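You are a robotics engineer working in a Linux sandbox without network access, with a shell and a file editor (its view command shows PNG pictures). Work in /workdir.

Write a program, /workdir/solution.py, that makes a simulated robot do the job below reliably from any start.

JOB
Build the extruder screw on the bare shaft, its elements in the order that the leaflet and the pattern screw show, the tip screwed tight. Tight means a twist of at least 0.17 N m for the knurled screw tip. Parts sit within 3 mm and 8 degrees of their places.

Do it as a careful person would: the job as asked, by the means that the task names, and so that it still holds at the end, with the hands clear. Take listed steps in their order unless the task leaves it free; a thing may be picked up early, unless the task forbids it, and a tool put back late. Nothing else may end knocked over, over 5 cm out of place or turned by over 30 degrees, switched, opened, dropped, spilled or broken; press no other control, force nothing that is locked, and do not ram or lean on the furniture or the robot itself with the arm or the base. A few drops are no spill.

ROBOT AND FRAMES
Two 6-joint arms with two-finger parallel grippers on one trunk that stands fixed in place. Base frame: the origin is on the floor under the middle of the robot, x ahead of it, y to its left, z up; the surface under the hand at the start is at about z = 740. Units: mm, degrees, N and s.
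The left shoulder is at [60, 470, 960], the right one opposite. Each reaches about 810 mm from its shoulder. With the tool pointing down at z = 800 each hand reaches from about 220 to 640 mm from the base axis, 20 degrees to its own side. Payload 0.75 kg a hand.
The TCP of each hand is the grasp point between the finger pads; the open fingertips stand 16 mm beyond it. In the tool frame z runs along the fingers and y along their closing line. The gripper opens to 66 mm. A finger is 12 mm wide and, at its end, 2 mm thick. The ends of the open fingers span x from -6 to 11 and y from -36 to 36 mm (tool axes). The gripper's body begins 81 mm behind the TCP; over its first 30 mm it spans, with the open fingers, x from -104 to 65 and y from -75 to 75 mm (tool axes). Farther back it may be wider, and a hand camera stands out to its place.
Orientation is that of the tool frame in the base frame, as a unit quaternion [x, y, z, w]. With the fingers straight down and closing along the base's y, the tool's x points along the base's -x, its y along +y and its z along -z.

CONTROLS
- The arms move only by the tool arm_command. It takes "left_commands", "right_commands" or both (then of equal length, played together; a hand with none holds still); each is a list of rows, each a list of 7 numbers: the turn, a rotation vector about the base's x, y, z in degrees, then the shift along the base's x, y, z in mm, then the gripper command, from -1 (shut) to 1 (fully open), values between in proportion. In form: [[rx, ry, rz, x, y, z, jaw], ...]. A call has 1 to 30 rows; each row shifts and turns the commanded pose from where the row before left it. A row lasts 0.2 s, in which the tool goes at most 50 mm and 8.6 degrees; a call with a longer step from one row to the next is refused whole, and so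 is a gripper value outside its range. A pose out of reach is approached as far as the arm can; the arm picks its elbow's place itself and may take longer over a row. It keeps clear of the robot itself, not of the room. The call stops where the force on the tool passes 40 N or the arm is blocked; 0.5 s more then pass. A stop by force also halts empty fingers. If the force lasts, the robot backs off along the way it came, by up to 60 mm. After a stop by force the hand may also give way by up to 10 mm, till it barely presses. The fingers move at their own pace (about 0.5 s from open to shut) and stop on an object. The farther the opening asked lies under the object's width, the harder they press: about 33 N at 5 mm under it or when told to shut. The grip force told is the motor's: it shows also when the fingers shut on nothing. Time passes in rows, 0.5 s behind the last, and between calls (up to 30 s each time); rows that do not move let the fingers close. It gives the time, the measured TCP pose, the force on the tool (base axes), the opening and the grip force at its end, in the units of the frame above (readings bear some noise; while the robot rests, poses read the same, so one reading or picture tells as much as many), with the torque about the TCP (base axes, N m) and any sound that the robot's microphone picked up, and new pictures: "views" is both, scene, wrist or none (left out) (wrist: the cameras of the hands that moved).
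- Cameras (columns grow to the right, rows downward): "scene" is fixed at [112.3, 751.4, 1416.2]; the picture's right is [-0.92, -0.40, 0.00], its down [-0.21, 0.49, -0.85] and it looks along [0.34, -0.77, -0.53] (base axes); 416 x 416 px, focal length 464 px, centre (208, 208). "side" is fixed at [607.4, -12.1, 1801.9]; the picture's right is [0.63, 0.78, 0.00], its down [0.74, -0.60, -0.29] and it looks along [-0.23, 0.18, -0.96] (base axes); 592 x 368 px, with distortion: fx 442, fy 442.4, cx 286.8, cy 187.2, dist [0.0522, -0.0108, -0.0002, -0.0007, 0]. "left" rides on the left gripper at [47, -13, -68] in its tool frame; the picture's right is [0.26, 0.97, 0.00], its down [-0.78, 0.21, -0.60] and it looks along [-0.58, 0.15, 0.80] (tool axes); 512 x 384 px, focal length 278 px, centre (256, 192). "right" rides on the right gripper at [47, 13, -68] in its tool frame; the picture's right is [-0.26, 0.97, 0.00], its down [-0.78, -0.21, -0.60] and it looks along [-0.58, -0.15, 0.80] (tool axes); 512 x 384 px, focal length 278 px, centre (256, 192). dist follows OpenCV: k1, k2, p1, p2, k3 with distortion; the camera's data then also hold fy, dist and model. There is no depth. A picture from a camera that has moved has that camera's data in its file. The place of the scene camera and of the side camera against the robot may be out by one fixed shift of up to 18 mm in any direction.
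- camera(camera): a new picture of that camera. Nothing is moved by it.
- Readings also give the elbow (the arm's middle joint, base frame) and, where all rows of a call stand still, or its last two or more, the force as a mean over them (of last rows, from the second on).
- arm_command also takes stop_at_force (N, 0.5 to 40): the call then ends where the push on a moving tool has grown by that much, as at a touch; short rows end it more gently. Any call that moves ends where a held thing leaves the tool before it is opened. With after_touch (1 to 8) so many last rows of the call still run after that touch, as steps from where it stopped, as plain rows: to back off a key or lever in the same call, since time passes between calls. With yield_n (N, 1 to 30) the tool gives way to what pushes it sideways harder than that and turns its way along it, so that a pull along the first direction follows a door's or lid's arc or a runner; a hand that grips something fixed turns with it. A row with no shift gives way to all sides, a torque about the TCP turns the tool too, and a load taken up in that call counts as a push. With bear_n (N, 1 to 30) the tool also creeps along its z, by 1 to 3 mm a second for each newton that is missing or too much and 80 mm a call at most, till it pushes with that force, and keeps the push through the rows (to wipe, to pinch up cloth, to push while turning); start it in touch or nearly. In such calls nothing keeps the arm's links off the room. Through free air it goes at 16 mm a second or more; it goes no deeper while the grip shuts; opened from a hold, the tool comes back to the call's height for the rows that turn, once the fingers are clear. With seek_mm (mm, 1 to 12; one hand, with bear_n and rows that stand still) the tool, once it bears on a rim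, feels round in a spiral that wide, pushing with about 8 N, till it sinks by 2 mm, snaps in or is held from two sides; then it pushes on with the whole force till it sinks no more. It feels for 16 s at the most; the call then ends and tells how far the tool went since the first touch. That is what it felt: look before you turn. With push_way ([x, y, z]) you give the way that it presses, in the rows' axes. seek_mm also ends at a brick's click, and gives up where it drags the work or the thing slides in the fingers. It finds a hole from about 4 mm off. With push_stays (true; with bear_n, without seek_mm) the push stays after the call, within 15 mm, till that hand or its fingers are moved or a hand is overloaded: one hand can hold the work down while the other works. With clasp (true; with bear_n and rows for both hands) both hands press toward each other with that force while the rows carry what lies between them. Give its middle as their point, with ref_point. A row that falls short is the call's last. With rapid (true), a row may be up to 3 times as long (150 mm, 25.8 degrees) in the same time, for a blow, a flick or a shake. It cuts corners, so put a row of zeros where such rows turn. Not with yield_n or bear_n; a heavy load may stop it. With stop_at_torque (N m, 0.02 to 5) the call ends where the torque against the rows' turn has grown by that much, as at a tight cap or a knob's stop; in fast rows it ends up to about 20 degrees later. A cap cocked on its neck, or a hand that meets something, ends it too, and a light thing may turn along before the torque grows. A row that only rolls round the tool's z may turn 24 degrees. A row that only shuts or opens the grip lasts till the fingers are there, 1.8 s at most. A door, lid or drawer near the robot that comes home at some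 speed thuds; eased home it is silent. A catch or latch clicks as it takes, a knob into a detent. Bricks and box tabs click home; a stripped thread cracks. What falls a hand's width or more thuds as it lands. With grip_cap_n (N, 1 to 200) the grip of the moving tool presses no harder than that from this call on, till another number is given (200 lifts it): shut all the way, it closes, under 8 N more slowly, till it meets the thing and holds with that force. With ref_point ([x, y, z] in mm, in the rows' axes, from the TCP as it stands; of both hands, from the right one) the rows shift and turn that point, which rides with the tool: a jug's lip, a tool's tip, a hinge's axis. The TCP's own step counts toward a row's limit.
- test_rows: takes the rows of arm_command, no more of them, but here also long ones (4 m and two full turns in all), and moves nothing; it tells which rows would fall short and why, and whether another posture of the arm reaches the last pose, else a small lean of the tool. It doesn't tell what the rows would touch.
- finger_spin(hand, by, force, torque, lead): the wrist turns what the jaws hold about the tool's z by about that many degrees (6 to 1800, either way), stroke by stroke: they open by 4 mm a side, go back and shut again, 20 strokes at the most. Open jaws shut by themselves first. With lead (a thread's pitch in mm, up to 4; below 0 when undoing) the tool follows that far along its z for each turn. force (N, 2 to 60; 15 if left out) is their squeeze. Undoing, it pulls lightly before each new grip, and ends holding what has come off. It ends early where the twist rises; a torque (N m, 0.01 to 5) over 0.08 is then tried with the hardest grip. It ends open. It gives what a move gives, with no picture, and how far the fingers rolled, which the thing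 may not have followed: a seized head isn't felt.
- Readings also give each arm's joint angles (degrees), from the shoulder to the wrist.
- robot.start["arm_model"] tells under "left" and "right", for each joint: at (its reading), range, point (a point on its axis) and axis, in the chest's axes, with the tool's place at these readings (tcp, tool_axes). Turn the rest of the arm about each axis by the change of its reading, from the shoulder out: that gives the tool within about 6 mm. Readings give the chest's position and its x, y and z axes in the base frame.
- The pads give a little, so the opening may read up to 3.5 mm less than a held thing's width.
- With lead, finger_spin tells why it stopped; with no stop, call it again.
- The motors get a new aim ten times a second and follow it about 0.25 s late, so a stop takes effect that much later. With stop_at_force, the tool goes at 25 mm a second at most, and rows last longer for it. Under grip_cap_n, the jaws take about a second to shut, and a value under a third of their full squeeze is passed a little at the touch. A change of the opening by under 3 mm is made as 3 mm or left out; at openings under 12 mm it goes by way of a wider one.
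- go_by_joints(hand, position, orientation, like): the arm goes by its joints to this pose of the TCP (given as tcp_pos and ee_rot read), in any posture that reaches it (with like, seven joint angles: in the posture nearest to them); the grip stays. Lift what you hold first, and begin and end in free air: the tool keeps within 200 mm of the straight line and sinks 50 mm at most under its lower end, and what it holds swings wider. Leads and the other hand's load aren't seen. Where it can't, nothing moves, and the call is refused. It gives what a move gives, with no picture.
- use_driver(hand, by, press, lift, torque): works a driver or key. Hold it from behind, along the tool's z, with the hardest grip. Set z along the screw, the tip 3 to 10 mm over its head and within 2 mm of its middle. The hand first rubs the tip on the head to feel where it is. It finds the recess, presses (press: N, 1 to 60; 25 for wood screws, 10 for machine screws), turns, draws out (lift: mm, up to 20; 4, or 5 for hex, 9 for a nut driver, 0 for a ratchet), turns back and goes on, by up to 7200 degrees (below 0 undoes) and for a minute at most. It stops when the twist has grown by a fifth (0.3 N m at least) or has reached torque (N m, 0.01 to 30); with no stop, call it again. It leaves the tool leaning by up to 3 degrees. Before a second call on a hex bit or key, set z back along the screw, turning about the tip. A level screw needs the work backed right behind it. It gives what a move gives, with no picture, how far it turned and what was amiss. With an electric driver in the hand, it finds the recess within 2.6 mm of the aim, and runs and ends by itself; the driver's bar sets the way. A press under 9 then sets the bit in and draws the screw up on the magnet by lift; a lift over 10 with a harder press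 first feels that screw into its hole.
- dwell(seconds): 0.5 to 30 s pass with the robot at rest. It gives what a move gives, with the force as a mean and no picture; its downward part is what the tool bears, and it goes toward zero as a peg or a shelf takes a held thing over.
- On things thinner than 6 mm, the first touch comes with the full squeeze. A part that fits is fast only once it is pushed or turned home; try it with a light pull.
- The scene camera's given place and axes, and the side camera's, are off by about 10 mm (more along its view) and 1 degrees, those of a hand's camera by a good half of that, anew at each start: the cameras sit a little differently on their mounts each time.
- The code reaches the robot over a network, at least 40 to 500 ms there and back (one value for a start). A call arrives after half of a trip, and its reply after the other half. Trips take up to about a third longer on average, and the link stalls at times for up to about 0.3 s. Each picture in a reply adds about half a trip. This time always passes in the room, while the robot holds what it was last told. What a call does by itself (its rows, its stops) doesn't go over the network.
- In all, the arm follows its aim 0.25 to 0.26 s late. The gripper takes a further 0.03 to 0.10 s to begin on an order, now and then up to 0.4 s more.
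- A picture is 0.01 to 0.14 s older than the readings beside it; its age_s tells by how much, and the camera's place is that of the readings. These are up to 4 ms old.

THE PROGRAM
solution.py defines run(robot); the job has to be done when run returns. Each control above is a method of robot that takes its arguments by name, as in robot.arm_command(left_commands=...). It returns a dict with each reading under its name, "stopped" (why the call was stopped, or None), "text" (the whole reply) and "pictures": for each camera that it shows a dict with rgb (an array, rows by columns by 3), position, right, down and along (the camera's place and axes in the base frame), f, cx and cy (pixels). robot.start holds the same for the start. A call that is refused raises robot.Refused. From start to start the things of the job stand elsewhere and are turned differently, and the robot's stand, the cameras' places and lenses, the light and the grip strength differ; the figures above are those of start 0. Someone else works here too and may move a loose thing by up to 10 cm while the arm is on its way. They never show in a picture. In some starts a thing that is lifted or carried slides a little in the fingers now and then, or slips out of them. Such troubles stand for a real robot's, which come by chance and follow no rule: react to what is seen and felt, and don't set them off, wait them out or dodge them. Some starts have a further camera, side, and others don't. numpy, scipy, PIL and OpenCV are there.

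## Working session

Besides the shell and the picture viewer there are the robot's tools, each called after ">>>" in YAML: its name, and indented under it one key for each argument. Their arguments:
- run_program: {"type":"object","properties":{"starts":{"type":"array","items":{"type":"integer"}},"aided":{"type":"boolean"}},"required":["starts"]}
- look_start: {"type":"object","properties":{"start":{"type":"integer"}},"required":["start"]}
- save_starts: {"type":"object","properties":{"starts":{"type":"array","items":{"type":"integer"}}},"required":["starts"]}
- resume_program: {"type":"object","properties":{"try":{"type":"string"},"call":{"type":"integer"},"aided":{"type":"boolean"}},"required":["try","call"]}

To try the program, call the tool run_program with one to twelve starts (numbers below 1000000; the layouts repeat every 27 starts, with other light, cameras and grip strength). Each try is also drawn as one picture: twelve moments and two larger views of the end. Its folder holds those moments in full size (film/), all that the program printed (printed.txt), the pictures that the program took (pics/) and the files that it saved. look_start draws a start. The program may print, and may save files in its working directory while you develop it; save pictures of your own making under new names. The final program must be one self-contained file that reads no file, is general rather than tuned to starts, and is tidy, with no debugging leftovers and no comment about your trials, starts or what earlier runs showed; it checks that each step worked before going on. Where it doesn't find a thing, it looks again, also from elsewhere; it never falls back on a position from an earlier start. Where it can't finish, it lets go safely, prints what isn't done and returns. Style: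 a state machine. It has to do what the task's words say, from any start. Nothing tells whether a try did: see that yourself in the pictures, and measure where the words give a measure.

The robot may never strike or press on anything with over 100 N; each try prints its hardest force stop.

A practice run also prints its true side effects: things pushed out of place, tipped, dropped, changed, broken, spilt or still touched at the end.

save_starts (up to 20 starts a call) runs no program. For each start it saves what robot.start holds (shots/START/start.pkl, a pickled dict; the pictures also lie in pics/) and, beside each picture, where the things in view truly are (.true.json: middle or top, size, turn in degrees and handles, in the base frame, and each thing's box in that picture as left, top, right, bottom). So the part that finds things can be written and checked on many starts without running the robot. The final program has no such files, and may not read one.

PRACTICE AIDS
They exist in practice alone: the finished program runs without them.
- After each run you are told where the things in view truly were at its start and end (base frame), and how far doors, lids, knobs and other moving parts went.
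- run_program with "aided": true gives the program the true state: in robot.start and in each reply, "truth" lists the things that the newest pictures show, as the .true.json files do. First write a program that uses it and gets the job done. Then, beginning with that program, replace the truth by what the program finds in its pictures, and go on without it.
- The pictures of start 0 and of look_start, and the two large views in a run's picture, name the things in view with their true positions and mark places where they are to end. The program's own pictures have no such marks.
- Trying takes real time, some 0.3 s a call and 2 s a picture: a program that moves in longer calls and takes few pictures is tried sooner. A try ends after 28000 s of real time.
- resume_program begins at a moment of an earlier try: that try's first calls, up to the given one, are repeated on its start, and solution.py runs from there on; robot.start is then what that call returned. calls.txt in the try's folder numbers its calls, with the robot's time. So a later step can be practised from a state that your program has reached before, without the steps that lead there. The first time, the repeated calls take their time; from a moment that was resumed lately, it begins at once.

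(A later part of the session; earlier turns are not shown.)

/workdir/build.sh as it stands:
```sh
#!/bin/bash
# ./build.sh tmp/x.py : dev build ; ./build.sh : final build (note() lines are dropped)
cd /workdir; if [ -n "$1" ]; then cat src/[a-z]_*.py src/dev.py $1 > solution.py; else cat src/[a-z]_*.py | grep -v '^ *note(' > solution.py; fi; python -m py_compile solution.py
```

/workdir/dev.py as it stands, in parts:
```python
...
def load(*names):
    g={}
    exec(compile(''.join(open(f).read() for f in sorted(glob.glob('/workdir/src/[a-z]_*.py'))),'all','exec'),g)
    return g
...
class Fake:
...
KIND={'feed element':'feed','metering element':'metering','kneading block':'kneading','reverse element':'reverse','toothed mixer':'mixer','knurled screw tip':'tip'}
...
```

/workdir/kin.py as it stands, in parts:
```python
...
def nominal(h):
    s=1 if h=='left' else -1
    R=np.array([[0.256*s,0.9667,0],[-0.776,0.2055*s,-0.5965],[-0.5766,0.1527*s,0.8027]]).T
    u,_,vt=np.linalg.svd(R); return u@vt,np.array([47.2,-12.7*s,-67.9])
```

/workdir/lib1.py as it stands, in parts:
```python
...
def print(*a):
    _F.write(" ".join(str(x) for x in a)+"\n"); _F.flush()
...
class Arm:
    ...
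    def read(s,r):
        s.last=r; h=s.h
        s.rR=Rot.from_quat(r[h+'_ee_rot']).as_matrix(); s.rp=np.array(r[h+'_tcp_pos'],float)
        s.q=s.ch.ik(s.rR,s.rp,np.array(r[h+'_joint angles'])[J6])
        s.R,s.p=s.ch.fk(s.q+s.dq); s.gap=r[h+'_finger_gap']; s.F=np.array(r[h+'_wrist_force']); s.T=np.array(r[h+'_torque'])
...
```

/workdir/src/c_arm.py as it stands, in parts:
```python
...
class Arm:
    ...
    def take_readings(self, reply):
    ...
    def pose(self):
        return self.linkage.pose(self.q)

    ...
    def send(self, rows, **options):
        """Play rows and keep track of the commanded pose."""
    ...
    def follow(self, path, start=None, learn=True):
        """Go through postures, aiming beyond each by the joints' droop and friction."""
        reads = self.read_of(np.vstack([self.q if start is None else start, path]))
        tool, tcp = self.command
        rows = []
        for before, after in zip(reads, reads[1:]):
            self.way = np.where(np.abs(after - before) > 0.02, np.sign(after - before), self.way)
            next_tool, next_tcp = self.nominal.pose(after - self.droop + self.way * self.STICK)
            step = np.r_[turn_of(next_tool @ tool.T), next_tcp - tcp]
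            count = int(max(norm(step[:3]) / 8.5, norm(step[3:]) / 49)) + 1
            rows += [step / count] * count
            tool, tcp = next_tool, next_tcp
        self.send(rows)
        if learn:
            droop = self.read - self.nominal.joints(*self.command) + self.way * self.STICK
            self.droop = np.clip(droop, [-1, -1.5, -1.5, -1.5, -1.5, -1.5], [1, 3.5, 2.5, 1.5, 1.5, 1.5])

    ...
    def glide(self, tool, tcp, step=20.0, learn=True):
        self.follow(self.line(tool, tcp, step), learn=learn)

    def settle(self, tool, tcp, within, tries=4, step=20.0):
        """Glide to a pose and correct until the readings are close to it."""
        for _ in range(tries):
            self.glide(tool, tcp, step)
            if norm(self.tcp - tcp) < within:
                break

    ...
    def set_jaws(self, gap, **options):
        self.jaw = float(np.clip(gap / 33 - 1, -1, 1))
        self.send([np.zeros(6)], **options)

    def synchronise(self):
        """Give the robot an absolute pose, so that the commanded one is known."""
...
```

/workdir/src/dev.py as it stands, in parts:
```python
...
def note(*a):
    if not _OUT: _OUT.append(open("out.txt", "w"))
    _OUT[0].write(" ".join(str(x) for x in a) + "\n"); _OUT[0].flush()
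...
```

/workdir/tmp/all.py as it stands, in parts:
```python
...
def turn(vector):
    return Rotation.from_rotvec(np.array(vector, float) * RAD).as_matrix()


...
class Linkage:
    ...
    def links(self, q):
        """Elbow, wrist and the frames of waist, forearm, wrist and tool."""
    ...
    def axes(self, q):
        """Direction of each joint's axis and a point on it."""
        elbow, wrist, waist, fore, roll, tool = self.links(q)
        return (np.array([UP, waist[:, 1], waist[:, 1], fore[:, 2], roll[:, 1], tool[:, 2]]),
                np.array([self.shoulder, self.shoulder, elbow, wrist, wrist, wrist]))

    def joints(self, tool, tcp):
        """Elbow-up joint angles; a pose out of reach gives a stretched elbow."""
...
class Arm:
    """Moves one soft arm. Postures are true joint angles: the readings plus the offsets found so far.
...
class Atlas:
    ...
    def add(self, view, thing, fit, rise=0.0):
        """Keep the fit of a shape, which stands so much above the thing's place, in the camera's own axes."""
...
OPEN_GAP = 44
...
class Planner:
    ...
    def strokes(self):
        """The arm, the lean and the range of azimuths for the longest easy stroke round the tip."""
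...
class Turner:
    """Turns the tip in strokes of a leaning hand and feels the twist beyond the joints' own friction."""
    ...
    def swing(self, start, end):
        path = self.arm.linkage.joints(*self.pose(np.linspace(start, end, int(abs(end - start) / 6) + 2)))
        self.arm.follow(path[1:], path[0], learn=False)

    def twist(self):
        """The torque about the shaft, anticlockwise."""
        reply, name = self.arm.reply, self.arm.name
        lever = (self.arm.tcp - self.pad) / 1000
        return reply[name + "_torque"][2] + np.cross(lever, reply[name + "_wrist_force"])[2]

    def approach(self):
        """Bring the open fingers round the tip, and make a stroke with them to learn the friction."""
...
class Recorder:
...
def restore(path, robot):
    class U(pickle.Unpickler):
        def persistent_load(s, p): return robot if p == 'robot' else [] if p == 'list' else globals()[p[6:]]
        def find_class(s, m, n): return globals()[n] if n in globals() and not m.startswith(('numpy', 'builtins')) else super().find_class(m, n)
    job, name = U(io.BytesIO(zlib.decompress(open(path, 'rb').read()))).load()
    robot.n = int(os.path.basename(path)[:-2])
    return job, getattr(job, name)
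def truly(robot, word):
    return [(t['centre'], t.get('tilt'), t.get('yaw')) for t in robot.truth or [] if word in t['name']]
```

```bash
cd /workdir && cat > tmp/k.py <<'E'
from dev import *
st,log=pickle.load(open('runs/027_start0/log.pkl','rb'))
last=None
for i,(n,k,r) in enumerate(log):
    if r.get('truth'):
        s=[(t['centre'][2],t['yaw']) for t in r['truth'] if t['name'] in KIND and 'tip' not in t['name']]
        if s!=last: print(i+1,s)
        last=s
    if 'sound' in r['text'] or 'click' in r['text'] or 'crack' in r['text']: print(i+1,r['text'][-200:])
for i in list(range(356,365))+list(range(370,386)):
    r=log[i][2]; print(i+1,r['right_torque'],r['right_wrist_force'],r['right_finger_gap'],r['right_grip_force'],[(t['yaw']) for t in r['truth'] if 'tip' in t['name']])
print(log[-1][2]['truth'])
E
./py tmp/k.py | cut -c1-260; ls runs/018* runs/019*; tail -40 runs/019_start0/out.txt | cut -c1-220
```

```text
1 [(776.0, -90.0), (800.0, -90.0), (820.0, 89.0), (838.0, -92.0), (858.0, 90.0), (873.0, 90.0), (891.0, -87.0), (911.0, -90.0), (926.0, 89.0), (957.0, 90.0), (941.0, 89.0)]
303 [(776.0, -90.0), (800.0, -90.0), (820.0, 89.0), (838.0, -92.0), (858.0, 90.0), (874.0, 90.0), (892.0, -87.0), (912.0, -90.0), (927.0, 85.0), (958.0, 85.0), (942.0, 85.0)]
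304 [(776.0, -90.0), (800.0, -90.0), (820.0, 89.0), (838.0, -92.0), (858.0, 90.0), (874.0, 90.0), (892.0, -87.0), (912.0, -90.0), (927.0, 85.0), (958.0, 76.0), (942.0, 85.0)]
305 [(776.0, -90.0), (800.0, -90.0), (820.0, 89.0), (838.0, -92.0), (858.0, 90.0), (874.0, 90.0), (892.0, -87.0), (912.0, -90.0), (927.0, 86.0), (958.0, 78.0), (942.0, 86.0)]
306 [(776.0, -90.0), (800.0, -90.0), (820.0, 89.0), (838.0, -91.0), (858.0, 90.0), (874.0, 90.0), (892.0, -87.0), (912.0, -90.0), (927.0, 86.0), (958.0, 79.0), (942.0, 86.0)]
308 [(776.0, -90.0), (800.0, -90.0), (820.0, 89.0), (838.0, -91.0), (858.0, 90.0), (874.0, 90.0), (892.0, -87.0), (912.0, -90.0), (927.0, 87.0), (958.0, 79.0), (942.0, 87.0)]
309 [(776.0, -90.0), (800.0, -90.0), (820.0, 89.0), (838.0, -91.0), (858.0, 90.0), (874.0, 91.0), (892.0, -87.0), (912.0, -89.0), (927.0, 87.0), (958.0, 80.0), (942.0, 87.0)]
310 [(776.0, -90.0), (800.0, -90.0), (820.0, 89.0), (838.0, -91.0), (858.0, 90.0), (874.0, 91.0), (892.0, -86.0), (912.0, -89.0), (927.0, 87.0), (958.0, 80.0), (942.0, 87.0)]
312 [(776.0, -90.0), (800.0, -90.0), (820.0, 89.0), (838.0, -91.0), (858.0, 90.0), (874.0, 91.0), (892.0, -86.0), (912.0, -89.0), (927.0, 87.0), (958.0, 86.0), (942.0, 87.0)]
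342 [(776.0, -90.0), (800.0, -90.0), (820.0, 89.0), (838.0, -91.0), (858.0, 90.0), (874.0, 91.0), (892.0, -86.0), (912.0, -89.0), (927.0, 87.0), (958.0, 84.0), (942.0, 87.0)]
343 [(776.0, -90.0), (800.0, -90.0), (820.0, 89.0), (838.0, -91.0), (858.0, 90.0), (874.0, 91.0), (892.0, -86.0), (912.0, -89.0), (927.0, 87.0), (958.0, 77.0), (942.0, 87.0)]
344 [(776.0, -90.0), (800.0, -90.0), (820.0, 89.0), (838.0, -91.0), (858.0, 90.0), (874.0, 91.0), (892.0, -86.0), (912.0, -89.0), (927.0, 87.0), (958.0, 75.0), (942.0, 87.0)]
345 [(776.0, -90.0), (800.0, -90.0), (820.0, 89.0), (838.0, -91.0), (858.0, 90.0), (874.0, 91.0), (892.0, -86.0), (912.0, -89.0), (927.0, 87.0), (958.0, 82.0), (942.0, 87.0)]
347 [(776.0, -90.0), (800.0, -90.0), (820.0, 89.0), (838.0, -91.0), (858.0, 90.0), (874.0, 91.0), (892.0, -86.0), (912.0, -89.0), (927.0, 87.0), (958.0, 83.0), (942.0, 87.0)]
349 [(776.0, -90.0), (800.0, -90.0), (820.0, 89.0), (838.0, -91.0), (858.0, 90.0), (874.0, 91.0), (892.0, -86.0), (912.0, -89.0), (927.0, 87.0), (958.0, 84.0), (942.0, 87.0)]
351 [(776.0, -90.0), (800.0, -90.0), (820.0, 89.0), (838.0, -91.0), (858.0, 90.0), (874.0, 91.0), (892.0, -86.0), (912.0, -89.0), (927.0, 87.0), (958.0, 85.0), (942.0, 88.0)]
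363 [(776.0, -90.0), (800.0, -90.0), (820.0, 89.0), (838.0, -91.0), (858.0, 90.0), (874.0, 91.0), (892.0, -86.0), (912.0, -89.0), (927.0, 87.0), (958.0, 85.0), (942.0, 87.0)]
371 [(776.0, -90.0), (800.0, -90.0), (820.0, 89.0), (838.0, -91.0), (858.0, 90.0), (874.0, 91.0), (892.0, -86.0), (912.0, -89.0), (927.0, 87.0), (958.0, 79.0), (942.0, 87.0)]
372 [(776.0, -90.0), (800.0, -90.0), (820.0, 89.0), (838.0, -91.0), (858.0, 90.0), (874.0, 91.0), (892.0, -86.0), (912.0, -89.0), (927.0, 87.0), (958.0, 81.0), (942.0, 87.0)]
373 [(776.0, -90.0), (800.0, -90.0), (820.0, 89.0), (838.0, -91.0), (858.0, 90.0), (874.0, 90.0), (892.0, -86.0), (912.0, -89.0), (927.0, 87.0), (958.0, 81.0), (942.0, 87.0)]
374 [(776.0, -90.0), (800.0, -90.0), (820.0, 89.0), (838.0, -91.0), (858.0, 90.0), (874.0, 90.0), (892.0, -87.0), (912.0, -89.0), (927.0, 87.0), (958.0, 81.0), (942.0, 87.0)]
385 [(776.0, -90.0), (800.0, -90.0), (820.0, 89.0), (838.0, -91.0), (858.0, 90.0), (874.0, 90.0), (892.0, -86.0), (912.0, -89.0), (927.0, 87.0), (958.0, 81.0), (942.0, 87.0)]
357 [-0.19, 0.16, 0.14] [11.7, 12.5, 3.2] 22.7 32.8 [13.0]
358 [-0.02, 0.15, 0.14] [10.3, 11.6, 2.2] 22.7 33.0 [3.0]
359 [-0.11, 0.17, 0.1] [9.1, 10.9, 0.9] 22.7 33.0 [-7.0]
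360 [-0.08, 0.06, 0.05] [7.2, 12.3, 1.3] 22.7 33.7 [-17.0]
361 [0.11, 0.01, 0.05] [-5.0, -6.4, 0.2] 22.7 33.2 [-28.0]
362 [0.17, 0.06, 0.1] [-4.4, -10.4, -0.9] 22.7 33.3 [-38.0]
363 [0.13, 0.03, 0.17] [-3.9, -11.3, 0.5] 22.7 32.8 [-47.0]
364 [0.17, -0.11, 0.18] [-4.7, -14.3, -0.5] 22.7 33.2 [-57.0]
365 [0.25, 0.0, 0.1] [-3.4, -9.4, -1.0] 43.7 0.1 [-57.0]
371 [-0.05, 0.24, 0.3] [15.2, 16.7, -1.0] 23.2 33.1 [-63.0]
372 [0.06, 0.13, 0.21] [15.2, 20.1, -0.5] 22.6 33.5 [-64.0]
373 [-0.02, 0.06, 0.27] [15.4, 22.3, 0.8] 22.2 33.3 [-74.0]
374 [-0.14, 0.17, 0.13] [13.8, 21.6, -1.1] 22.1 32.5 [-84.0]
375 [0.18, -0.02, -0.01] [1.4, 0.0, -6.7] 22.1 32.6 [-94.0]
376 [0.34, -0.11, 0.15] [-0.2, -5.0, -8.0] 22.1 33.3 [-104.0]
377 [0.27, -0.1, 0.18] [-1.0, -8.6, -7.8] 22.1 33.1 [-114.0]
378 [0.25, -0.15, 0.2] [-1.8, -12.8, -6.0] 22.1 32.8 [-124.0]
379 [-0.08, 0.16, -0.08] [4.1, 9.7, 2.0] 44.1 0.1 [-124.0]
380 [-0.01, -0.14, -0.09] [-11.8, -10.8, -3.1] 44.1 0.1 [-124.0]
381 [-0.05, 0.06, 0.02] [-10.5, -10.8, -2.7] 44.1 0.1 [-124.0]
382 [0.1, -0.08, -0.15] [-10.2, -12.5, -2.9] 44.1 0.2 [-124.0]
383 [0.01, 0.02, -0.05] [-0.8, -1.4, 2.1] 22.7 33.4 [-124.0]
384 [-0.12, 0.23, 0.4] [14.2, 14.5, 1.4] 22.4 32.3 [-124.0]
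385 [-0.09, 0.2, 0.47] [13.0, 15.4, 0.8] 22.9 33.6 [-124.0]
386 [-0.12, 0.2, 0.16] [11.5, 14.6, 1.3] 43.9 0.1 [-124.0]
[{'name': 'feed element', 'centre': [390.0, 100.0, 776.0], 'size': [25.0, 25.0, 24.0], 'yaw': -90.0, 'tilt': 0, 'foot_top_z': [764.0, 788.0]}, {'name': 'feed element', 'centre': [390.0, 100.0, 800.0], 'size': [25.0, 25.0, 24.0], 'yaw': -90.0, 'tilt': 0, 'foot_
runs/018_start0:
calls.txt
film
film.png
log.pkl
out.txt
pics
printed.txt
solution.py

runs/019_start0:
calls.txt
film
film.png
log.pkl
out.txt
pics
printed.txt
solution.py
t hand -12 tip -176.0 980.0 T [ 0.43 -0.13  0.41] gap 21.3 p [392.74 101.02 983.06] F [ 1.1 -0.8 -1.7] q [-0.27  1.09  0.63  0.44 -0.78 -1.53]
t hand -16 tip -176.0 980.0 T [ 0.41 -0.1   0.46] gap 21.4 p [393.22 101.42 982.74] F [ 2.5 -2.4 -1.9] q [-0.33  1.26  0.33  0.6  -0.64 -1.77]
t hand -20 tip -176.0 980.0 T [ 0.37 -0.16  0.33] gap 21.3 p [393.7  101.33 983.14] F [ 3.1  0.7 -2.4] q [-0.34  0.97  1.02 -0.07 -1.53 -1.29]
t hand -24 tip -176.0 980.0 T [ 0.44 -0.12  0.31] gap 20.6 p [394.62 101.28 983.18] F [ 4.   1.1 -2. ] q [-0.49  1.01  0.89  0.25 -1.54 -0.95]
t hand -28 tip -176.0 980.0 T [ 0.47 -0.08  0.37] gap 20.1 p [395.66 101.44 983.36] F [ 5.2  0.5 -2.9] q [-0.56  0.99  0.99  0.   -1.84 -0.35]
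t hand -32 tip -176.0 980.0 T [ 0.23 -0.18  0.11] gap 20.2 p [395.96 100.88 983.42] F [ 4.6  0.1 -2.1] q [-0.53  0.97  0.98 -0.22 -1.63  0.43]
open hand -32 tip -176.0 980.0 T [ 0.21 -0.13  0.1 ] gap 46.1 p [390.11  99.42 981.45] F [ -4.7 -10.9  -3.2] q [ 0.08  1.    0.87 -0.29  0.05  0.43]
settle [390. 100. 982.] [1.2, 3.9, 4.0] [1.04 1.19 3.71] [ 0.62 -0.09  0.12] mid [ 0.01  1.53  0.34 -0.06  0.38 -0.04] F [-5.4 -5.9 -0.9]
shut hand 21 tip -176.0 980.0 T [-0.11  0.23  0.23] gap 21.8 p [391.08 101.72 986.13] F [-2.  -2.7  0.1] q [ 0.16  0.8   0.76 -0.08  0.27 -0.11]
t hand 17 tip -176.0 980.0 T [-0.07  0.19  0.26] gap 21.9 p [390.92 101.36 986.27] F [13.1 17.9  1.2] q [-0.06  2.01 -0.08  0.05 -0.07 -0.62]
t hand 13 tip -176.0 980.0 T [-0.12  0.24  0.33] gap 21.9 p [390.81 100.71 986.31] F [13.2 16.1  1.5] q [-0.13  1.94  0.01  0.21  0.07 -1.03]
t hand 9 tip -176.0 980.0 T [-0.17  0.21  0.35] gap 21.8 p [390.87 100.83 986.38] F [11.8 14.8  1.7] q [-0.18  1.97 -0.04  0.41  0.08 -1.32]
t hand 5 tip -176.0 980.0 T [-0.16  0.13  0.12] gap 21.4 p [391.61 101.15 986.36] F [12.9 17.7  0.6] q [-0.15  2.05 -0.13 -0.02 -0.08 -0.45]
t hand 1 tip -176.0 980.0 T [-0.08  0.21  0.25] gap 21.0 p [392.18 101.65 986.34] F [13.4 19.7  0.5] q [-0.16  2.18 -0.31 -0.15 -0.11 -0.25]
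t hand -3 tip -176.0 980.0 T [0.09 0.07 0.24] gap 20.9 p [392.4  101.79 986.63] F [3.9 3.  0. ] q [-0.3   0.78  0.38  0.42 -0.49 -1.13]
t hand -7 tip -176.0 980.0 T [ 0.33 -0.22  0.33] gap 20.8 p [392.96 101.85 986.68] F [2.2 0.5 0.7] q [-0.26  0.73  0.6  -0.28 -0.9  -0.68]
t hand -11 tip -176.0 980.0 T [ 0.21 -0.11  0.29] gap 21.1 p [393.02 101.47 986.46] F [ 0.2 -2.3 -0.2] q [-0.37  0.75  0.48  0.21 -0.64 -1.5 ]
t hand -15 tip -176.0 980.0 T [ 0.41 -0.14  0.45] gap 21.2 p [393.23 101.28 986.6 ] F [ 3.  -0.6  0.5] q [-0.4   0.58  0.87 -0.12 -1.11 -1.21]
t hand -19 tip -176.0 980.0 T [ 0.29 -0.1   0.38] gap 21.1 p [393.86 101.57 986.72] F [ 1.7 -2.7  0.6] q [-0.48  0.81  0.29  0.26 -0.61 -1.52]
t hand -23 tip -176.0 980.0 T [ 0.35 -0.12  0.31] gap 20.5 p [394.64 101.37 986.82] F [ 3.3 -0.9 -0.4] q [-0.58  0.55  0.89 -0.05 -1.4  -0.67]
t hand -27 tip -176.0 980.0 T [ 0.32 -0.15  0.31] gap 20.1 p [395.54 101.63 986.83] F [ 3.1 -0.8  0.3] q [-0.71  0.71  0.49  0.36 -1.2  -1.03]
t hand -31 tip -176.0 980.0 T [ 0.35 -0.09  0.42] gap 19.9 p [396.2  101.61 987.01] F [ 4.8 -0.3 -0.3] q [-0.71  0.45  1.13 -0.31 -1.91 -0.45]
t hand -35 tip -176.0 980.0 T [ 0.25 -0.1   0.25] gap 19.9 p [396.86 101.22 986.99] F [ 3.9 -1.5 -0.4] q [-0.76  0.54  0.89 -0.23 -1.59 -0.8 ]
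open hand -35 tip -176.0 980.0 T [ 0.1  -0.13  0.12] gap 45.9 p [387.69 101.84 985.02] F [-3.4 -7.1 -1.1] q [ 0.19  0.54  0.9  -0.38 -0.1   0.09]
settle [390. 100. 982.] [1.2, 2.0, 2.1] [-1.18  0.42  1.64] [0.05 0.11 0.15] mid [ 0.06  1.37  0.18 -0.39  0.3   0.48] F [ -7.8 -10.8  -1.8]
shut hand 18 tip -176.0 980.0 T [-0.33  0.06  0.09] gap 21.9 p [390.4   99.53 983.37] F [ 0.8 -0.2  1.7] q [-0.1   0.69  0.59 -0.13  0.11 -0.1 ]
t hand 14 tip -176.0 980.0 T [-0.11  0.25  0.38] gap 21.9 p [390.86 100.02 983.5 ] F [11.5 14.7  2.3] q [-0.29  2.01 -0.15  0.7   0.34 -1.49]
t hand 10 tip -176.0 980.0 T [-0.17  0.25  0.35] gap 21.9 p [390.62 100.31 983.34] F [12.1 14.   2.5] q [-0.23  2.13 -0.45  0.39  0.64 -1.54]
t hand 6 tip -176.0 980.0 T [-0.1   0.2   0.36] gap 21.8 p [390.92 100.89 983.53] F [13.2 16.4  1.4] q [-0.26  2.14 -0.39  0.69  0.29 -1.59]
t hand 2 tip -176.0 980.0 T [-0.11  0.19  0.18] gap 21.4 p [391.81 101.21 983.52] F [13.2 20.4  0.4] q [-0.12  2.14 -0.26 -0.34 -0.22 -0.11]
t hand -2 tip -176.0 980.0 T [0.02 0.14 0.23] gap 21.1 p [392.11 101.58 983.89] F [13.4 20.9 -2.3] q [-0.19  2.18 -0.36 -0.11 -0.28 -0.66]
t hand -6 tip -176.0 980.0 T [ 0.41 -0.11  0.24] gap 21.1 p [392.35 101.52 983.78] F [ 0.4 -0.1  0. ] q [-0.21  0.65  0.73 -0.39 -1.14 -0.39]
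t hand -10 tip -176.0 980.0 T [ 0.43 -0.15  0.31] gap 21.1 p [392.92 101.13 983.93] F [ 1.6 -1.2  0.5] q [-0.42  0.7   0.47  0.4  -0.8  -1.51]
t hand -14 tip -176.0 980.0 T [ 0.29 -0.06  0.39] gap 21.2 p [392.96 101.3  983.9 ] F [ 2.3  0.3 -0.7] q [-0.37  0.78  0.29  0.1  -0.62 -1.5 ]
t hand -18 tip -176.0 980.0 T [ 0.38 -0.24  0.47] gap 21.3 p [393.69 101.46 984.15] F [ 2.1  0.1 -0.3] q [-0.48  0.64  0.65 -0.02 -1.28 -1.54]
t hand -22 tip -176.0 980.0 T [ 0.34 -0.17  0.28] gap 20.7 p [394.37 101.45 984.11] F [ 3.1  0.8 -0.1] q [-0.61  0.64  0.59  0.29 -1.35 -0.97]
t hand -26 tip -176.0 980.0 T [ 0.32 -0.12  0.29] gap 20.2 p [395.22 101.86 984.09] F [3.8 0.2 0.1] q [-0.67  0.84  0.17  0.37 -1.13 -0.98]
t hand -30 tip -176.0 980.0 T [ 0.35 -0.07  0.35] gap 20.0 p [395.92 101.57 984.13] F [ 4.8  1.1 -0.7] q [-0.62  0.69  0.6  -0.46 -1.52 -0.24]
t hand -34 tip -176.0 980.0 T [ 0.27 -0.12  0.15] gap 20.1 p [396.38 100.9  984.3 ] F [ 4.1 -0.5  0.2] q [-0.69  0.64  0.57 -0.3  -1.34  0.15]
open hand -34 tip -176.0 980.0 T [ 0.18 -0.17  0.13] gap 46.1 p [388.06 101.84 982.17] F [ 0.3 -1.2  0. ] q [ 0.13  0.62  0.66 -0.34 -0.21  0.27]
```

```bash
cd /workdir && grep -n "tip" runs/019_start0/out.txt | grep -B32 -m1 "tip -176.0 980" | cut -c1-150; echo; head -40 runs/018_start0/out.txt | cut -c1-170
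```

```text
3:shut hand 30 tip -110.0 980.0 T [ 0.2   0.02 -0.15] gap 22.2 p [390.15 100.17 980.98] F [ 4.7  4.3 -0.2] q [-0.19  1.85  0.27  0.01  0.12 -0.19]
4:t hand 26 tip -114.0 980.0 T [-0.08  0.24  0.16] gap 22.2 p [390.32 100.21 980.84] F [13.2 14.7  2. ] q [-0.25  2.21 -0.36  0.24  0.67 -0.29]
5:t hand 22 tip -118.0 980.0 T [-0.1   0.27  0.14] gap 22.2 p [390.63 100.29 981.07] F [13.1 15.1  2.1] q [-0.25  2.03  0.06  0.45  0.09 -0.42]
6:t hand 18 tip -122.0 980.0 T [-0.16  0.26  0.13] gap 22.2 p [390.87 100.28 981.03] F [10.5 14.   1.9] q [-0.25  2.2  -0.35  0.12  0.52 -0.1 ]
7:t hand 14 tip -126.0 980.0 T [-0.13  0.18  0.12] gap 22.2 p [390.71 100.33 981.26] F [11.  13.7  1.8] q [-0.3   2.18 -0.3   0.46  0.52 -0.53]
8:t hand 10 tip -131.0 980.0 T [-0.09  0.25  0.1 ] gap 22.2 p [390.94 100.2  981.15] F [ 9.8 13.9  0.7] q [-0.26  2.1  -0.09  0.18  0.21  0.05]
9:t hand 6 tip -134.0 980.0 T [-0.11  0.16  0.09] gap 22.2 p [391.02 100.13 981.16] F [11.3 16.6 -0.1] q [-0.36  2.11 -0.09  0.65  0.23 -0.69]
10:t hand 2 tip -139.0 980.0 T [-0.18  0.18  0.08] gap 22.2 p [391.3   99.9  981.14] F [10.7 16.7  1.6] q [-0.38  2.18 -0.29  0.51  0.53 -0.42]
11:t hand -2 tip -143.0 980.0 T [0.02 0.15 0.02] gap 22.2 p [391.33 100.13 981.29] F [ 9.3 13.8 -0.1] q [-0.36  2.09 -0.06  0.42  0.11 -0.26]
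12:t hand -6 tip -146.0 980.0 T [ 0.28 -0.09  0.06] gap 22.1 p [391.22  99.81 981.07] F [-2.9 -7.9 -0.1] q [-0.46  0.51  1.08  0.8  -0.69 -0.85]
13:t hand -10 tip -150.0 980.0 T [ 0.3  -0.07  0.07] gap 22.1 p [391.18  99.79 981.11] F [-2.2 -6.3 -0.3] q [-0.43  0.41  1.33  0.4  -0.99 -0.46]
14:t hand -14 tip -154.0 980.0 T [ 0.24 -0.05  0.17] gap 22.1 p [391.51  99.65 981.1 ] F [-2.2 -7.   0.7] q [-0.5   0.4   1.32  0.47 -0.99 -0.71]
15:t hand -18 tip -158.0 980.0 T [ 0.31 -0.06  0.22] gap 22.1 p [391.5   99.62 981.03] F [-2.8 -7.4  0.7] q [-0.56  0.33  1.41  0.66 -1.09 -0.91]
16:t hand -22 tip -162.0 980.0 T [0.35 0.01 0.25] gap 22.1 p [391.69  99.53 981.04] F [ -2.7 -10.3  -0.7] q [-0.47  0.55  0.9   0.37 -0.37 -0.42]
17:t hand -26 tip -165.0 980.0 T [ 0.26 -0.01  0.17] gap 22.1 p [391.86  99.37 980.93] F [ -3.1 -10.8   0.3] q [-0.48  0.34  1.43  0.03 -0.91 -0.04]
18:open hand -26 tip -165.0 980.0 T [ 0.13 -0.14  0.09] gap 46.1 p [387.51 101.02 981.13] F [ -6.4 -12.9  -2.5] q [ 0.05  0.59  0.76 -0.01  0.18  0.2 
20:shut hand 27 tip -166.0 980.0 T [ 0.27 -0.02 -0.09] gap 21.9 p [390.32 100.41 985.23] F [ 2.5  4.9 -3.3] q [ 0.08  2.4   0.19 -0.5   0.46  0.17]
21:t hand 23 tip -168.0 980.0 T [-0.1   0.22  0.36] gap 21.9 p [390.37 100.24 985.34] F [12.7 15.1  0.7] q [-0.2   2.18 -0.1   0.42  0.34 -1.21]
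22:t hand 19 tip -170.0 980.0 T [-0.05  0.24  0.35] gap 21.9 p [390.42 100.13 985.07] F [10.8 13.9  1.5] q [-0.14  2.13 -0.01  0.1   0.18 -0.83]
23:t hand 15 tip -173.0 980.0 T [-0.15  0.25  0.38] gap 21.9 p [390.59 100.25 984.96] F [12.2 14.6  1.4] q [-0.22  2.25 -0.2   0.42  0.38 -1.31]
24:t hand 11 tip -176.0 980.0 T [-0.09  0.27  0.38] gap 22.0 p [390.56  99.94 985.03] F [11.9 14.6  1. ] q [-0.28  2.18 -0.08  0.65  0.33 -1.59]

settle [388. 101. 983.] [2.5, 1.6, 1.8] [ 0.57 -0.05  1.76] [ 0.11 -0.03 -0.07] mid [ 0.03  1.07  0.48 -0.1   0.14  0.07] F [-0.3  0.1 -2.1]
shut hand -20.1 tip -111.0 980.0 Tz 0.0 gap 23.1 33.3 p [388.76 101.15 984.83] F [ 0.6  1.4 -0.3] 
t hand -22.2 tip -113.0 980.0 Tz 0.05 gap 23.1 32.4 p [388.76 101.24 984.83] F [  9.  -10.    4.7] 
t hand -24.9 tip -115.0 980.0 Tz 0.01 gap 23.1 33.0 p [388.76 101.24 984.84] F [ 9.3 -8.6  3.5] 
t hand -27.2 tip -118.0 980.0 Tz 0.04 gap 23.1 33.3 p [388.67 101.23 984.85] F [ 3.2 -3.1  0.3] 
t hand -29.8 tip -120.0 980.0 Tz 0.03 gap 23.1 33.1 p [388.75 101.24 984.8 ] F [10.  -9.2  4.2] 
t hand -32.1 tip -123.0 980.0 Tz -0.01 gap 23.1 33.3 p [388.76 101.24 984.81] F [  9.5 -10.1   4.9] 
t hand -34.7 tip -125.0 980.0 Tz 0.06 gap 23.1 32.9 p [388.66 101.24 984.82] F [ 4.3 -4.  -0.7] 
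t hand -37.1 tip -128.0 980.0 Tz 0.05 gap 23.1 33.1 p [388.56 101.23 984.83] F [ 1.1 -0.7 -0.1] 
t hand -39.9 tip -130.0 980.0 Tz 0.03 gap 23.1 32.4 p [388.67 101.23 984.84] F [ 8.9 -9.1  3.2] 
t hand -42.0 tip -132.0 980.0 Tz 0.05 gap 23.1 33.0 p [388.57 101.23 984.84] F [ 0.3  1.6 -2. ] 
t hand -44.7 tip -135.0 980.0 Tz 0.05 gap 23.1 33.1 p [388.56 101.24 984.81] F [ 3.9 -3.2 -0.5] 
t hand -47.3 tip -138.0 980.0 Tz 0.01 gap 23.1 33.2 p [388.56 101.24 984.81] F [-0.6  0.3  0.2] 
t hand -49.9 tip -140.0 980.0 Tz 0.07 gap 23.1 33.2 p [388.66 101.14 984.71] F [ 5.3 -5.7  0. ] 
t hand -52.2 tip -143.0 980.0 Tz 0.03 gap 23.1 32.9 p [388.56 101.24 984.82] F [ 0.5 -0.9 -0.2] 
t hand -54.5 tip -145.0 980.0 Tz 0.05 gap 23.1 32.8 p [388.55 101.24 984.79] F [ 1.9 -0.6 -0.2] 
t hand -57.2 tip -148.0 980.0 Tz 0.05 gap 23.1 33.7 p [388.45 101.24 984.7 ] F [-0.1 -0.4 -0.7] 
t hand -59.6 tip -150.0 980.0 Tz 0.11 gap 23.1 33.1 p [388.45 101.25 984.69] F [-2.3  1.3 -1.5] 
t hand -61.9 tip -152.0 980.0 Tz 0.11 gap 23.1 33.1 p [388.56 101.14 984.72] F [ 3.1 -4.1  0.2] 
t hand -64.0 tip -155.0 980.0 Tz 0.15 gap 23.1 33.6 p [388.45 101.25 984.69] F [-0.3  0.5  0. ] 
t hand -66.6 tip -157.0 980.0 Tz 0.17 gap 23.1 33.1 p [388.46 101.24 984.72] F [ 0.4  0.5 -0.7] 
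t hand -68.9 tip -159.0 980.0 Tz 0.18 gap 23.1 33.0 p [388.55 101.15 984.68] F [ 4.7 -4.3 -0.1] 
t hand -71.2 tip -162.0 980.0 Tz 0.21 gap 23.1 32.9 p [388.44 101.26 984.66] F [-0.8  0.1 -1.8] 
t hand -73.6 tip -164.0 980.0 Tz 0.22 gap 23.1 33.3 p [388.65 101.14 984.69] F [  9.4 -10.2   3.8] 
t hand -76.2 tip -165.0 980.0 Tz 0.23 gap 23.1 32.9 p [388.35 101.46 984.68] F [-2.7  3.4 -2.8] 
t hand -78.6 tip -165.0 980.0 Tz 0.24 gap 23.1 32.8 p [388.55 101.45 984.68] F [  8.7 -10.1   4.6] 
open hand -79.8 tip -165.0 980.0 Tz 0.02 gap 46.0 0.0 p [388.06 101.76 984.48] F [ 0.5 -1.2 -1.9] 
settle [388. 101. 983.] [1.0, 2.1, 1.3] [-1.05 -0.32  0.76] [-0.17  0.25 -0.28] mid [-0.06  1.13  0.15  0.12  0.16 -0.2 ] F [ 0.9 -1.9  2.7]
shut hand -10.2 tip -165.0 980.0 Tz 0.0 gap 22.6 33.2 p [386.86 101.6  983.15] F [ 0.4 -1.5  6.2] 
t hand -11.7 tip -165.0 980.0 Tz 0.18 gap 22.4 32.8 p [386.6  101.57 983.16] F [-10.2  11.6  -0.3] 
t hand -14.0 tip -165.0 980.0 Tz 0.13 gap 22.2 32.7 p [386.41 101.77 983.09] F [-11.6  12.5  -1.8] 
t hand -16.6 tip -165.0 980.0 Tz 0.12 gap 22.1 31.6 p [386.79 101.68 983.06] F [-8.8  9.7  0.5] 
t hand -18.6 tip -165.0 980.0 Tz 0.13 gap 22.1 31.6 p [387.1  101.67 983.1 ] F [-10.1  10.6  -0.9] 
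t hand -21.3 tip -165.0 980.0 Tz 0.16 gap 22.0 31.6 p [387.58 101.57 982.86] F [-4.6  4.4  4.1] 
t hand -23.0 tip -166.0 980.0 Tz 0.26 gap 22.0 31.4 p [387.78 101.56 982.87] F [-4.4  4.8  2.6] 
t hand -25.7 tip -168.0 980.0 Tz 0.27 gap 22.0 31.5 p [387.88 101.57 982.86] F [-8.   9.4 -0.9] 
t hand -28.0 tip -170.0 980.0 Tz 0.34 gap 22.1 31.5 p [387.88 101.56 982.88] F [-7.1  8.3 -1.2] 
t hand -30.5 tip -172.0 980.0 Tz 0.27 gap 22.1 31.3 p [387.98 101.46 982.86] F [-8.3  9.2 -1.6] 
t hand -32.9 tip -175.0 980.0 Tz 0.3 gap 22.1 31.1 p [387.98 101.56 982.88] F [-8.8  9.2 -2. ] 
t hand -34.9 tip -176.0 980.0 Tz 0.36 gap 22.1 31.5 p [388.08 101.56 982.87] F [-6.8  7.8 -1.2] 
```

```bash
cd /workdir && tail -2 runs/027_start0/calls.txt; ls runs/027_start0/states; python - <<'E'
s=open('/workdir/src/c_arm.py').read()
s=s.replace('''            tool, tcp = next_tool, next_tcp
        self.send(rows)
''','''            tool, tcp = next_tool, next_tcp
        self.send(rows + [np.zeros(6)] * int(min(1.5 * np.abs(after - before).max(), 5)))
''')
s=s.replace('''"""Go through postures, aiming beyond each by the joints' droop and friction."""''','''"""Go through postures, aiming beyond each by the joints' droop and friction, and come to rest."""''')
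open('/workdir/src/c_arm.py','w').write(s)
E
cat > tmp/x.py <<'E'
def run(robot):
    robot = Recorder(robot)
    job, state = restore('/workdir/runs/027_start0/states/572.z', robot)
    t = Turner(job.bench, *job.planner.strokes()); arm = t.arm; t.pad[2] += 2
    arm.take_readings(robot.start); arm.jaw = OPEN_GAP / 33 - 1; arm.synchronise()
    t.azimuths = np.arange(100, 19, -5)
    arm.glide(*t.pose(20)); t.swing(20, 100)
    t.approach()
    for k in range(4):
        arm.settle(*t.pose(100), 1.0, 3, step=10); note('begin', arm.tcp - t.pose(100)[1])
        arm.set_jaws(0)
        for a, b, f in zip(t.azimuths, t.azimuths[1:], t.friction):
            t.swing(a, b)
            note(b, round(t.twist() - f, 2), arm.twist, arm.gap, arm.tcp - t.pose(b)[1], truly(robot, 'tip'), [x[2] for x in truly(robot, 'meter') if x[0][2] > 950])
            if k and b <= 70: break
        arm.set_jaws(OPEN_GAP); t.swing(b, 100)
E
./build.sh tmp/x.py
```

```text
943 1285.3 s arm_command
944 1285.4 s camera
550.z
569.z
572.z
```

>>> resume_program:
  try: "027_start0"
  call: 915
  aided: true

```text
start 0: the program ran to its end; ended at 1390 s after 81 calls; force stops 0; side effects: none; picture: runs/028_start0/film.png
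truly, at the start (base frame, mm): feed element middle [485.0, 143.0, 752.0], turned -129.0 degrees; feed element middle [300.0, 29.0, 752.0], turned 28.0 degrees; metering element middle [443.0, 315.0, 748.0], turned -72.0 degrees; kneading block middle [337.0, 249.0, 750.0], turned 27.0 degrees; kneading block middle [227.0, 26.0, 750.0], turned 66.0 degrees; reverse element middle [366.0, -90.0, 746.0], turned 53.0 degrees; feed element middle [403.0, -23.0, 752.0], turned -144.0 degrees; metering element middle [404.0, 208.0, 748.0], turned -106.0 degrees; toothed mixer middle [258.0, 171.0, 747.0], turned 8.0 degrees; metering element middle [476.0, 37.0, 748.0], turned 91.0 degrees; metering element middle [533.0, 159.0, 748.0], turned -173.0 degrees; knurled screw tip middle [474.0, -197.0, 752.0], turned -162.0 degrees
truly, at the end (base frame, mm): feed element middle [390.0, 100.0, 776.0], turned -90.0 degrees; feed element middle [390.0, 100.0, 800.0], turned -90.0 degrees; metering element middle [390.0, 100.0, 820.0], turned 89.0 degrees; kneading block middle [390.0, 100.0, 838.0], turned -91.0 degrees; kneading block middle [390.0, 100.0, 858.0], turned 90.0 degrees; reverse element middle [390.0, 100.0, 874.0], turned 91.0 degrees; feed element middle [390.0, 100.0, 892.0], turned -86.0 degrees; metering element middle [390.0, 100.0, 912.0], turned -90.0 degrees; toothed mixer middle [390.0, 100.0, 927.0], turned 87.0 degrees; metering element middle [390.0, 100.0, 958.0], turned 82.0 degrees; metering element middle [390.0, 100.0, 942.0], turned 86.0 degrees; knurled screw tip middle [390.0, 100.0, 980.0], turned -141.0 degrees; leaflet middle [716.0, 162.0, 873.0], turned -89.0 degrees
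```

```bash
cd /workdir && cat runs/028_start0/out.txt
```

```text
idle 95 [-0.29 -1.03 -6.34] 0.27 0.17
idle 90 [-1.22 -0.27 -5.18] 0.23 0.18
idle 85 [-0.59 -0.32 -4.57] 0.21 0.15
idle 80 [-0.85 -0.31 -4.48] 0.18 0.14
idle 75 [-1.41  0.56 -4.61] 0.11 0.1
idle 70 [-1.12 -0.15 -4.28] 0.06 0.05
idle 65 [-1.51 -0.07 -4.48] 0.05 0.05
idle 60 [-1.05  0.53 -4.28] -0.0 0.01
idle 55 [-1.48 -0.3  -4.02] 0.02 0.0
idle 50 [-1.52 -0.33  0.1 ] 0.03 0.01
idle 45 [-0.17 -0.95 -0.17] 0.09 0.06
idle 40 [-1.26 -0.99  0.19] 0.14 0.09
idle 35 [-0.23 -0.76  0.39] 0.15 0.11
idle 30 [-0.63 -0.95  0.19] 0.17 0.11
idle 25 [-1.22 -0.61  0.31] 0.26 0.17
idle 20 [-1.04 -0.65 -0.5 ] 0.23 0.14
begin [ 0.65 -0.49 -0.98]
95 0.05 0.23 23.0 [ 0.1  -0.62 -0.64] [([390.0, 100.0, 980.0], 0, -63.0)] [85.0]
90 0.06 0.22 23.0 [-0.04 -0.44 -0.62] [([390.0, 100.0, 980.0], 0, -68.0)] [85.0]
85 0.01 0.17 23.0 [ 0.28 -0.4  -0.35] [([390.0, 100.0, 980.0], 0, -72.0)] [84.0]
80 0.09 0.2 23.0 [ 0.61 -0.44 -0.52] [([390.0, 100.0, 980.0], 0, -77.0)] [84.0]
75 0.13 0.19 23.0 [ 0.29 -0.43 -0.18] [([390.0, 100.0, 980.0], 0, -82.0)] [84.0]
70 -0.1 -0.06 23.0 [ 0.5  -0.49 -0.46] [([390.0, 100.0, 980.0], 0, -87.0)] [84.0]
65 0.13 0.14 22.9 [ 0.62 -0.39 -0.47] [([390.0, 100.0, 980.0], 0, -91.0)] [84.0]
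60 0.14 0.11 22.8 [ 0.57 -0.34 -0.49] [([390.0, 100.0, 980.0], 0, -93.0)] [84.0]
55 0.05 0.07 22.7 [ 0.18 -0.84 -0.29] [([390.0, 100.0, 980.0], 0, -94.0)] [84.0]
50 0.07 0.08 22.6 [-0.18 -1.17 -0.33] [([390.0, 100.0, 980.0], 0, -95.0)] [84.0]
45 0.02 0.09 22.6 [-0.39 -1.06 -0.4 ] [([390.0, 100.0, 980.0], 0, -100.0)] [84.0]
40 0.07 0.17 22.6 [-0.25 -1.15 -0.13] [([390.0, 100.0, 980.0], 0, -104.0)] [84.0]
35 0.14 0.24 22.6 [-0.59 -1.34  0.01] [([390.0, 100.0, 980.0], 0, -108.0)] [84.0]
30 0.17 0.28 22.6 [-0.67 -1.34 -0.12] [([390.0, 100.0, 980.0], 0, -110.0)] [84.0]
25 0.13 0.31 22.8 [-0.5  -1.33 -0.12] [([390.0, 100.0, 980.0], 0, -111.0)] [84.0]
20 0.14 0.3 23.0 [ 0.2  -0.9   0.09] [([390.0, 100.0, 980.0], 0, -111.0)] [84.0]
begin [-0.41 -0.18  0.28]
95 0.11 0.3 22.9 [-0.3   0.3   0.17] [([390.0, 100.0, 980.0], 0, -111.0)] [84.0]
90 0.14 0.31 23.1 [0.13 0.5  0.03] [([390.0, 100.0, 980.0], 0, -112.0)] [84.0]
85 0.14 0.29 23.1 [ 0.28  0.62 -0.08] [([390.0, 100.0, 980.0], 0, -112.0)] [84.0]
80 0.15 0.29 22.9 [ 0.3   0.79 -0.12] [([390.0, 100.0, 980.0], 0, -112.0)] [84.0]
75 0.1 0.17 22.8 [ 0.85  1.15 -0.15] [([390.0, 100.0, 980.0], 0, -112.0)] [84.0]
70 0.13 0.16 22.6 [0.92 0.58 0.11] [([390.0, 100.0, 980.0], 0, -112.0)] [84.0]
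begin [-0.82  0.04 -4.82]
95 0.21 0.39 22.8 [-0.09  0.31 -4.62] [([390.0, 100.0, 980.0], 0, -116.0)] [83.0]
90 0.27 0.42 22.9 [ 0.08  0.28 -4.18] [([390.0, 100.0, 980.0], 0, -121.0)] [82.0]
85 0.13 0.27 22.6 [ 0.47  0.23 -3.49] [([390.0, 100.0, 980.0], 0, -125.0)] [82.0]
80 0.11 0.23 22.6 [ 0.75  0.32 -3.52] [([390.0, 100.0, 980.0], 0, -131.0)] [82.0]
75 0.13 0.19 22.6 [ 0.9   0.6  -3.43] [([390.0, 100.0, 980.0], 0, -136.0)] [82.0]
70 0.2 0.22 22.6 [ 0.79  0.43 -3.42] [([390.0, 100.0, 980.0], 0, -141.0)] [82.0]
begin [ 0.4   0.32 -2.73]
95 0.32 0.48 23.0 [ 0.13 -0.48 -2.32] [([390.0, 100.0, 980.0], 0, -141.0)] [82.0]
90 0.2 0.35 23.1 [ 0.26  0.12 -2.39] [([390.0, 100.0, 980.0], 0, -141.0)] [82.0]
85 0.14 0.28 22.9 [ 0.34  1.08 -2.17] [([390.0, 100.0, 980.0], 0, -141.0)] [82.0]
80 0.16 0.29 22.7 [ 0.62  1.17 -2.15] [([390.0, 100.0, 980.0], 0, -141.0)] [82.0]
75 0.14 0.21 22.3 [ 0.97  1.72 -1.75] [([390.0, 100.0, 980.0], 0, -141.0)] [82.0]
70 0.27 0.3 22.7 [ 0.97  1.21 -1.78] [([390.0, 100.0, 980.0], 0, -141.0)] [82.0]
```

```bash
cd /workdir
cat >> dev.py <<'E'
def lags(run,upto=None):
    """per arm_command call: arm, read joints before/after, commanded joints, way, rows"""
    st,log=pickle.load(open(f'/workdir/runs/{run}/log.pkl','rb')); arms={h:Arm(Fake(st),h) for h in ('left','right')}; out=[]; known=set(); way={h:np.zeros(6) for h in arms}
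    for i,(n,k,r) in enumerate(log[:upto]):
        if n=='go_by_joints':
            a=arms[k['hand']]; a.command=(Rotation.from_quat(k['orientation']).as_matrix(),np.array(k['position'])); a.take_readings(r); known.add(a.name)
        if n=='arm_command':
            h='left' if 'left_commands' in k else 'right'; a=arms[h]; rows=np.array(k[h+'_commands']); q0=a.read.copy(); C=[a.nominal.joints(*a.command)]
            for row in rows:
                a.command=turn(row[:3])@a.command[0],a.command[1]+row[3:6]; C.append(a.nominal.joints(*a.command))
            a.take_readings(r)
            if r['stopped']: a.command=a.read_pose
            if h in known: out.append(dict(i=i+1,h=h,q0=q0,q=a.read.copy(),C=np.array(C),rows=rows,gap=a.gap,arm=a,r=r))
    return out
E
cat > tmp/k.py <<'E'
from dev import *
L=lags('024_start0')
def grav(a,q):
    el,wr,_,_,_,tool=a.nominal.links(q); sp,pv=a.nominal.axes(q); sh=a.nominal.shoulder
    pts=[((sh+el)/2,0.8,1),((el+wr)/2,0.7,2),(wr+100*tool[:,2],0.9,5)]
    return np.array([sum(m*9.8*np.cross(p-pv[j],[0,0,-1])@sp[j]/1000 for p,m,last in pts if j<=last) for j in range(6)])
for h in ('left','right'):
    D=[]; way=np.zeros(6)
    M=[l for l in L if l['h']==h]
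    for l,nx in zip(M,M[1:]):
        d=np.diff(l['C'],axis=0)
        if len(d)>=3 and np.abs(nx['rows'][:,:6]).max()==0 and len(nx['rows'])==1:
            last=d[-2:].sum(0); ok=(np.abs(last)>0.3)&(np.sign(d[-1])==np.sign(last))&(np.abs(l['q']-l['q0'])>1)
            D.append((nx['q']-nx['C'][-1],np.sign(last),ok,grav(l['arm'],l['q']),nx['q']))
    lag,w,ok,g,q=(np.array(x) for x in zip(*D))
    for j in range(6):
        s=ok[:,j]
        for name,X in (('const',np.c_[np.ones(s.sum()),-w[s,j]]),('grav',np.c_[np.ones(s.sum()),-w[s,j],g[s,j],-w[s,j]*np.abs(g[s,j])])):
            c=np.linalg.lstsq(X,lag[s,j],rcond=None)[0]; print(h,j,name,s.sum(),c,'res %.2f'%np.std(lag[s,j]-X@c),'g',g[s,j].min().round(1),g[s,j].max().round(1))
E
./py tmp/k.py 2>&1 | grep -v Warn
```

```text
left 0 const 29 [-0.03  0.12] res 0.14 g 0.0 0.0
left 0 grav 29 [-0.03  0.12  0.    0.  ] res 0.14 g 0.0 0.0
left 1 const 49 [1.08 0.6 ] res 0.46 g 1.8 9.2
left 1 grav 49 [-0.06  0.11  0.18  0.09] res 0.20 g 1.8 9.2
left 2 const 30 [0.41 0.23] res 0.26 g 2.2 4.2
left 2 grav 30 [ 0.79  0.93 -0.11 -0.2 ] res 0.24 g 2.2 4.2
left 3 const 32 [0.01 0.24] res 0.26 g -0.4 0.6
left 3 grav 32 [-0.02  0.03 -0.07  0.81] res 0.23 g -0.4 0.6
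left 4 const 45 [-0.06  0.11] res 0.25 g -0.4 0.4
left 4 grav 45 [-0.07  0.2   0.42 -0.76] res 0.24 g -0.4 0.4
left 5 const 38 [-0.08  0.17] res 0.28 g -0.0 0.0
left 5 grav 38 [-0.08  0.17  0.    0.  ] res 0.28 g -0.0 0.0
right 0 const 12 [0.07 0.07] res 0.11 g 0.0 0.0
right 0 grav 12 [0.07 0.07 0.   0.  ] res 0.11 g 0.0 0.0
right 1 const 12 [0.79 0.65] res 0.41 g 2.2 8.3
right 1 grav 12 [ 0.05 -0.37  0.13  0.17] res 0.11 g 2.2 8.3
right 2 const 10 [0.95 0.58] res 0.17 g 3.4 3.9
right 2 grav 10 [-0.95 -2.52  0.53  0.85] res 0.15 g 3.4 3.9
right 3 const 10 [-0.26  0.31] res 0.33 g -0.4 0.5
right 3 grav 10 [-0.14  0.02 -2.61  3.42] res 0.20 g -0.4 0.5
right 4 const 11 [-0.08  0.27] res 0.21 g -0.1 0.3
right 4 grav 11 [-0.14  0.26  1.03 -0.5 ] res 0.20 g -0.1 0.3
right 5 const 13 [0.16 0.31] res 0.39 g -0.0 0.0
right 5 grav 13 [ 0.16  0.31  0.   -0.  ] res 0.39 g -0.0 0.0
```

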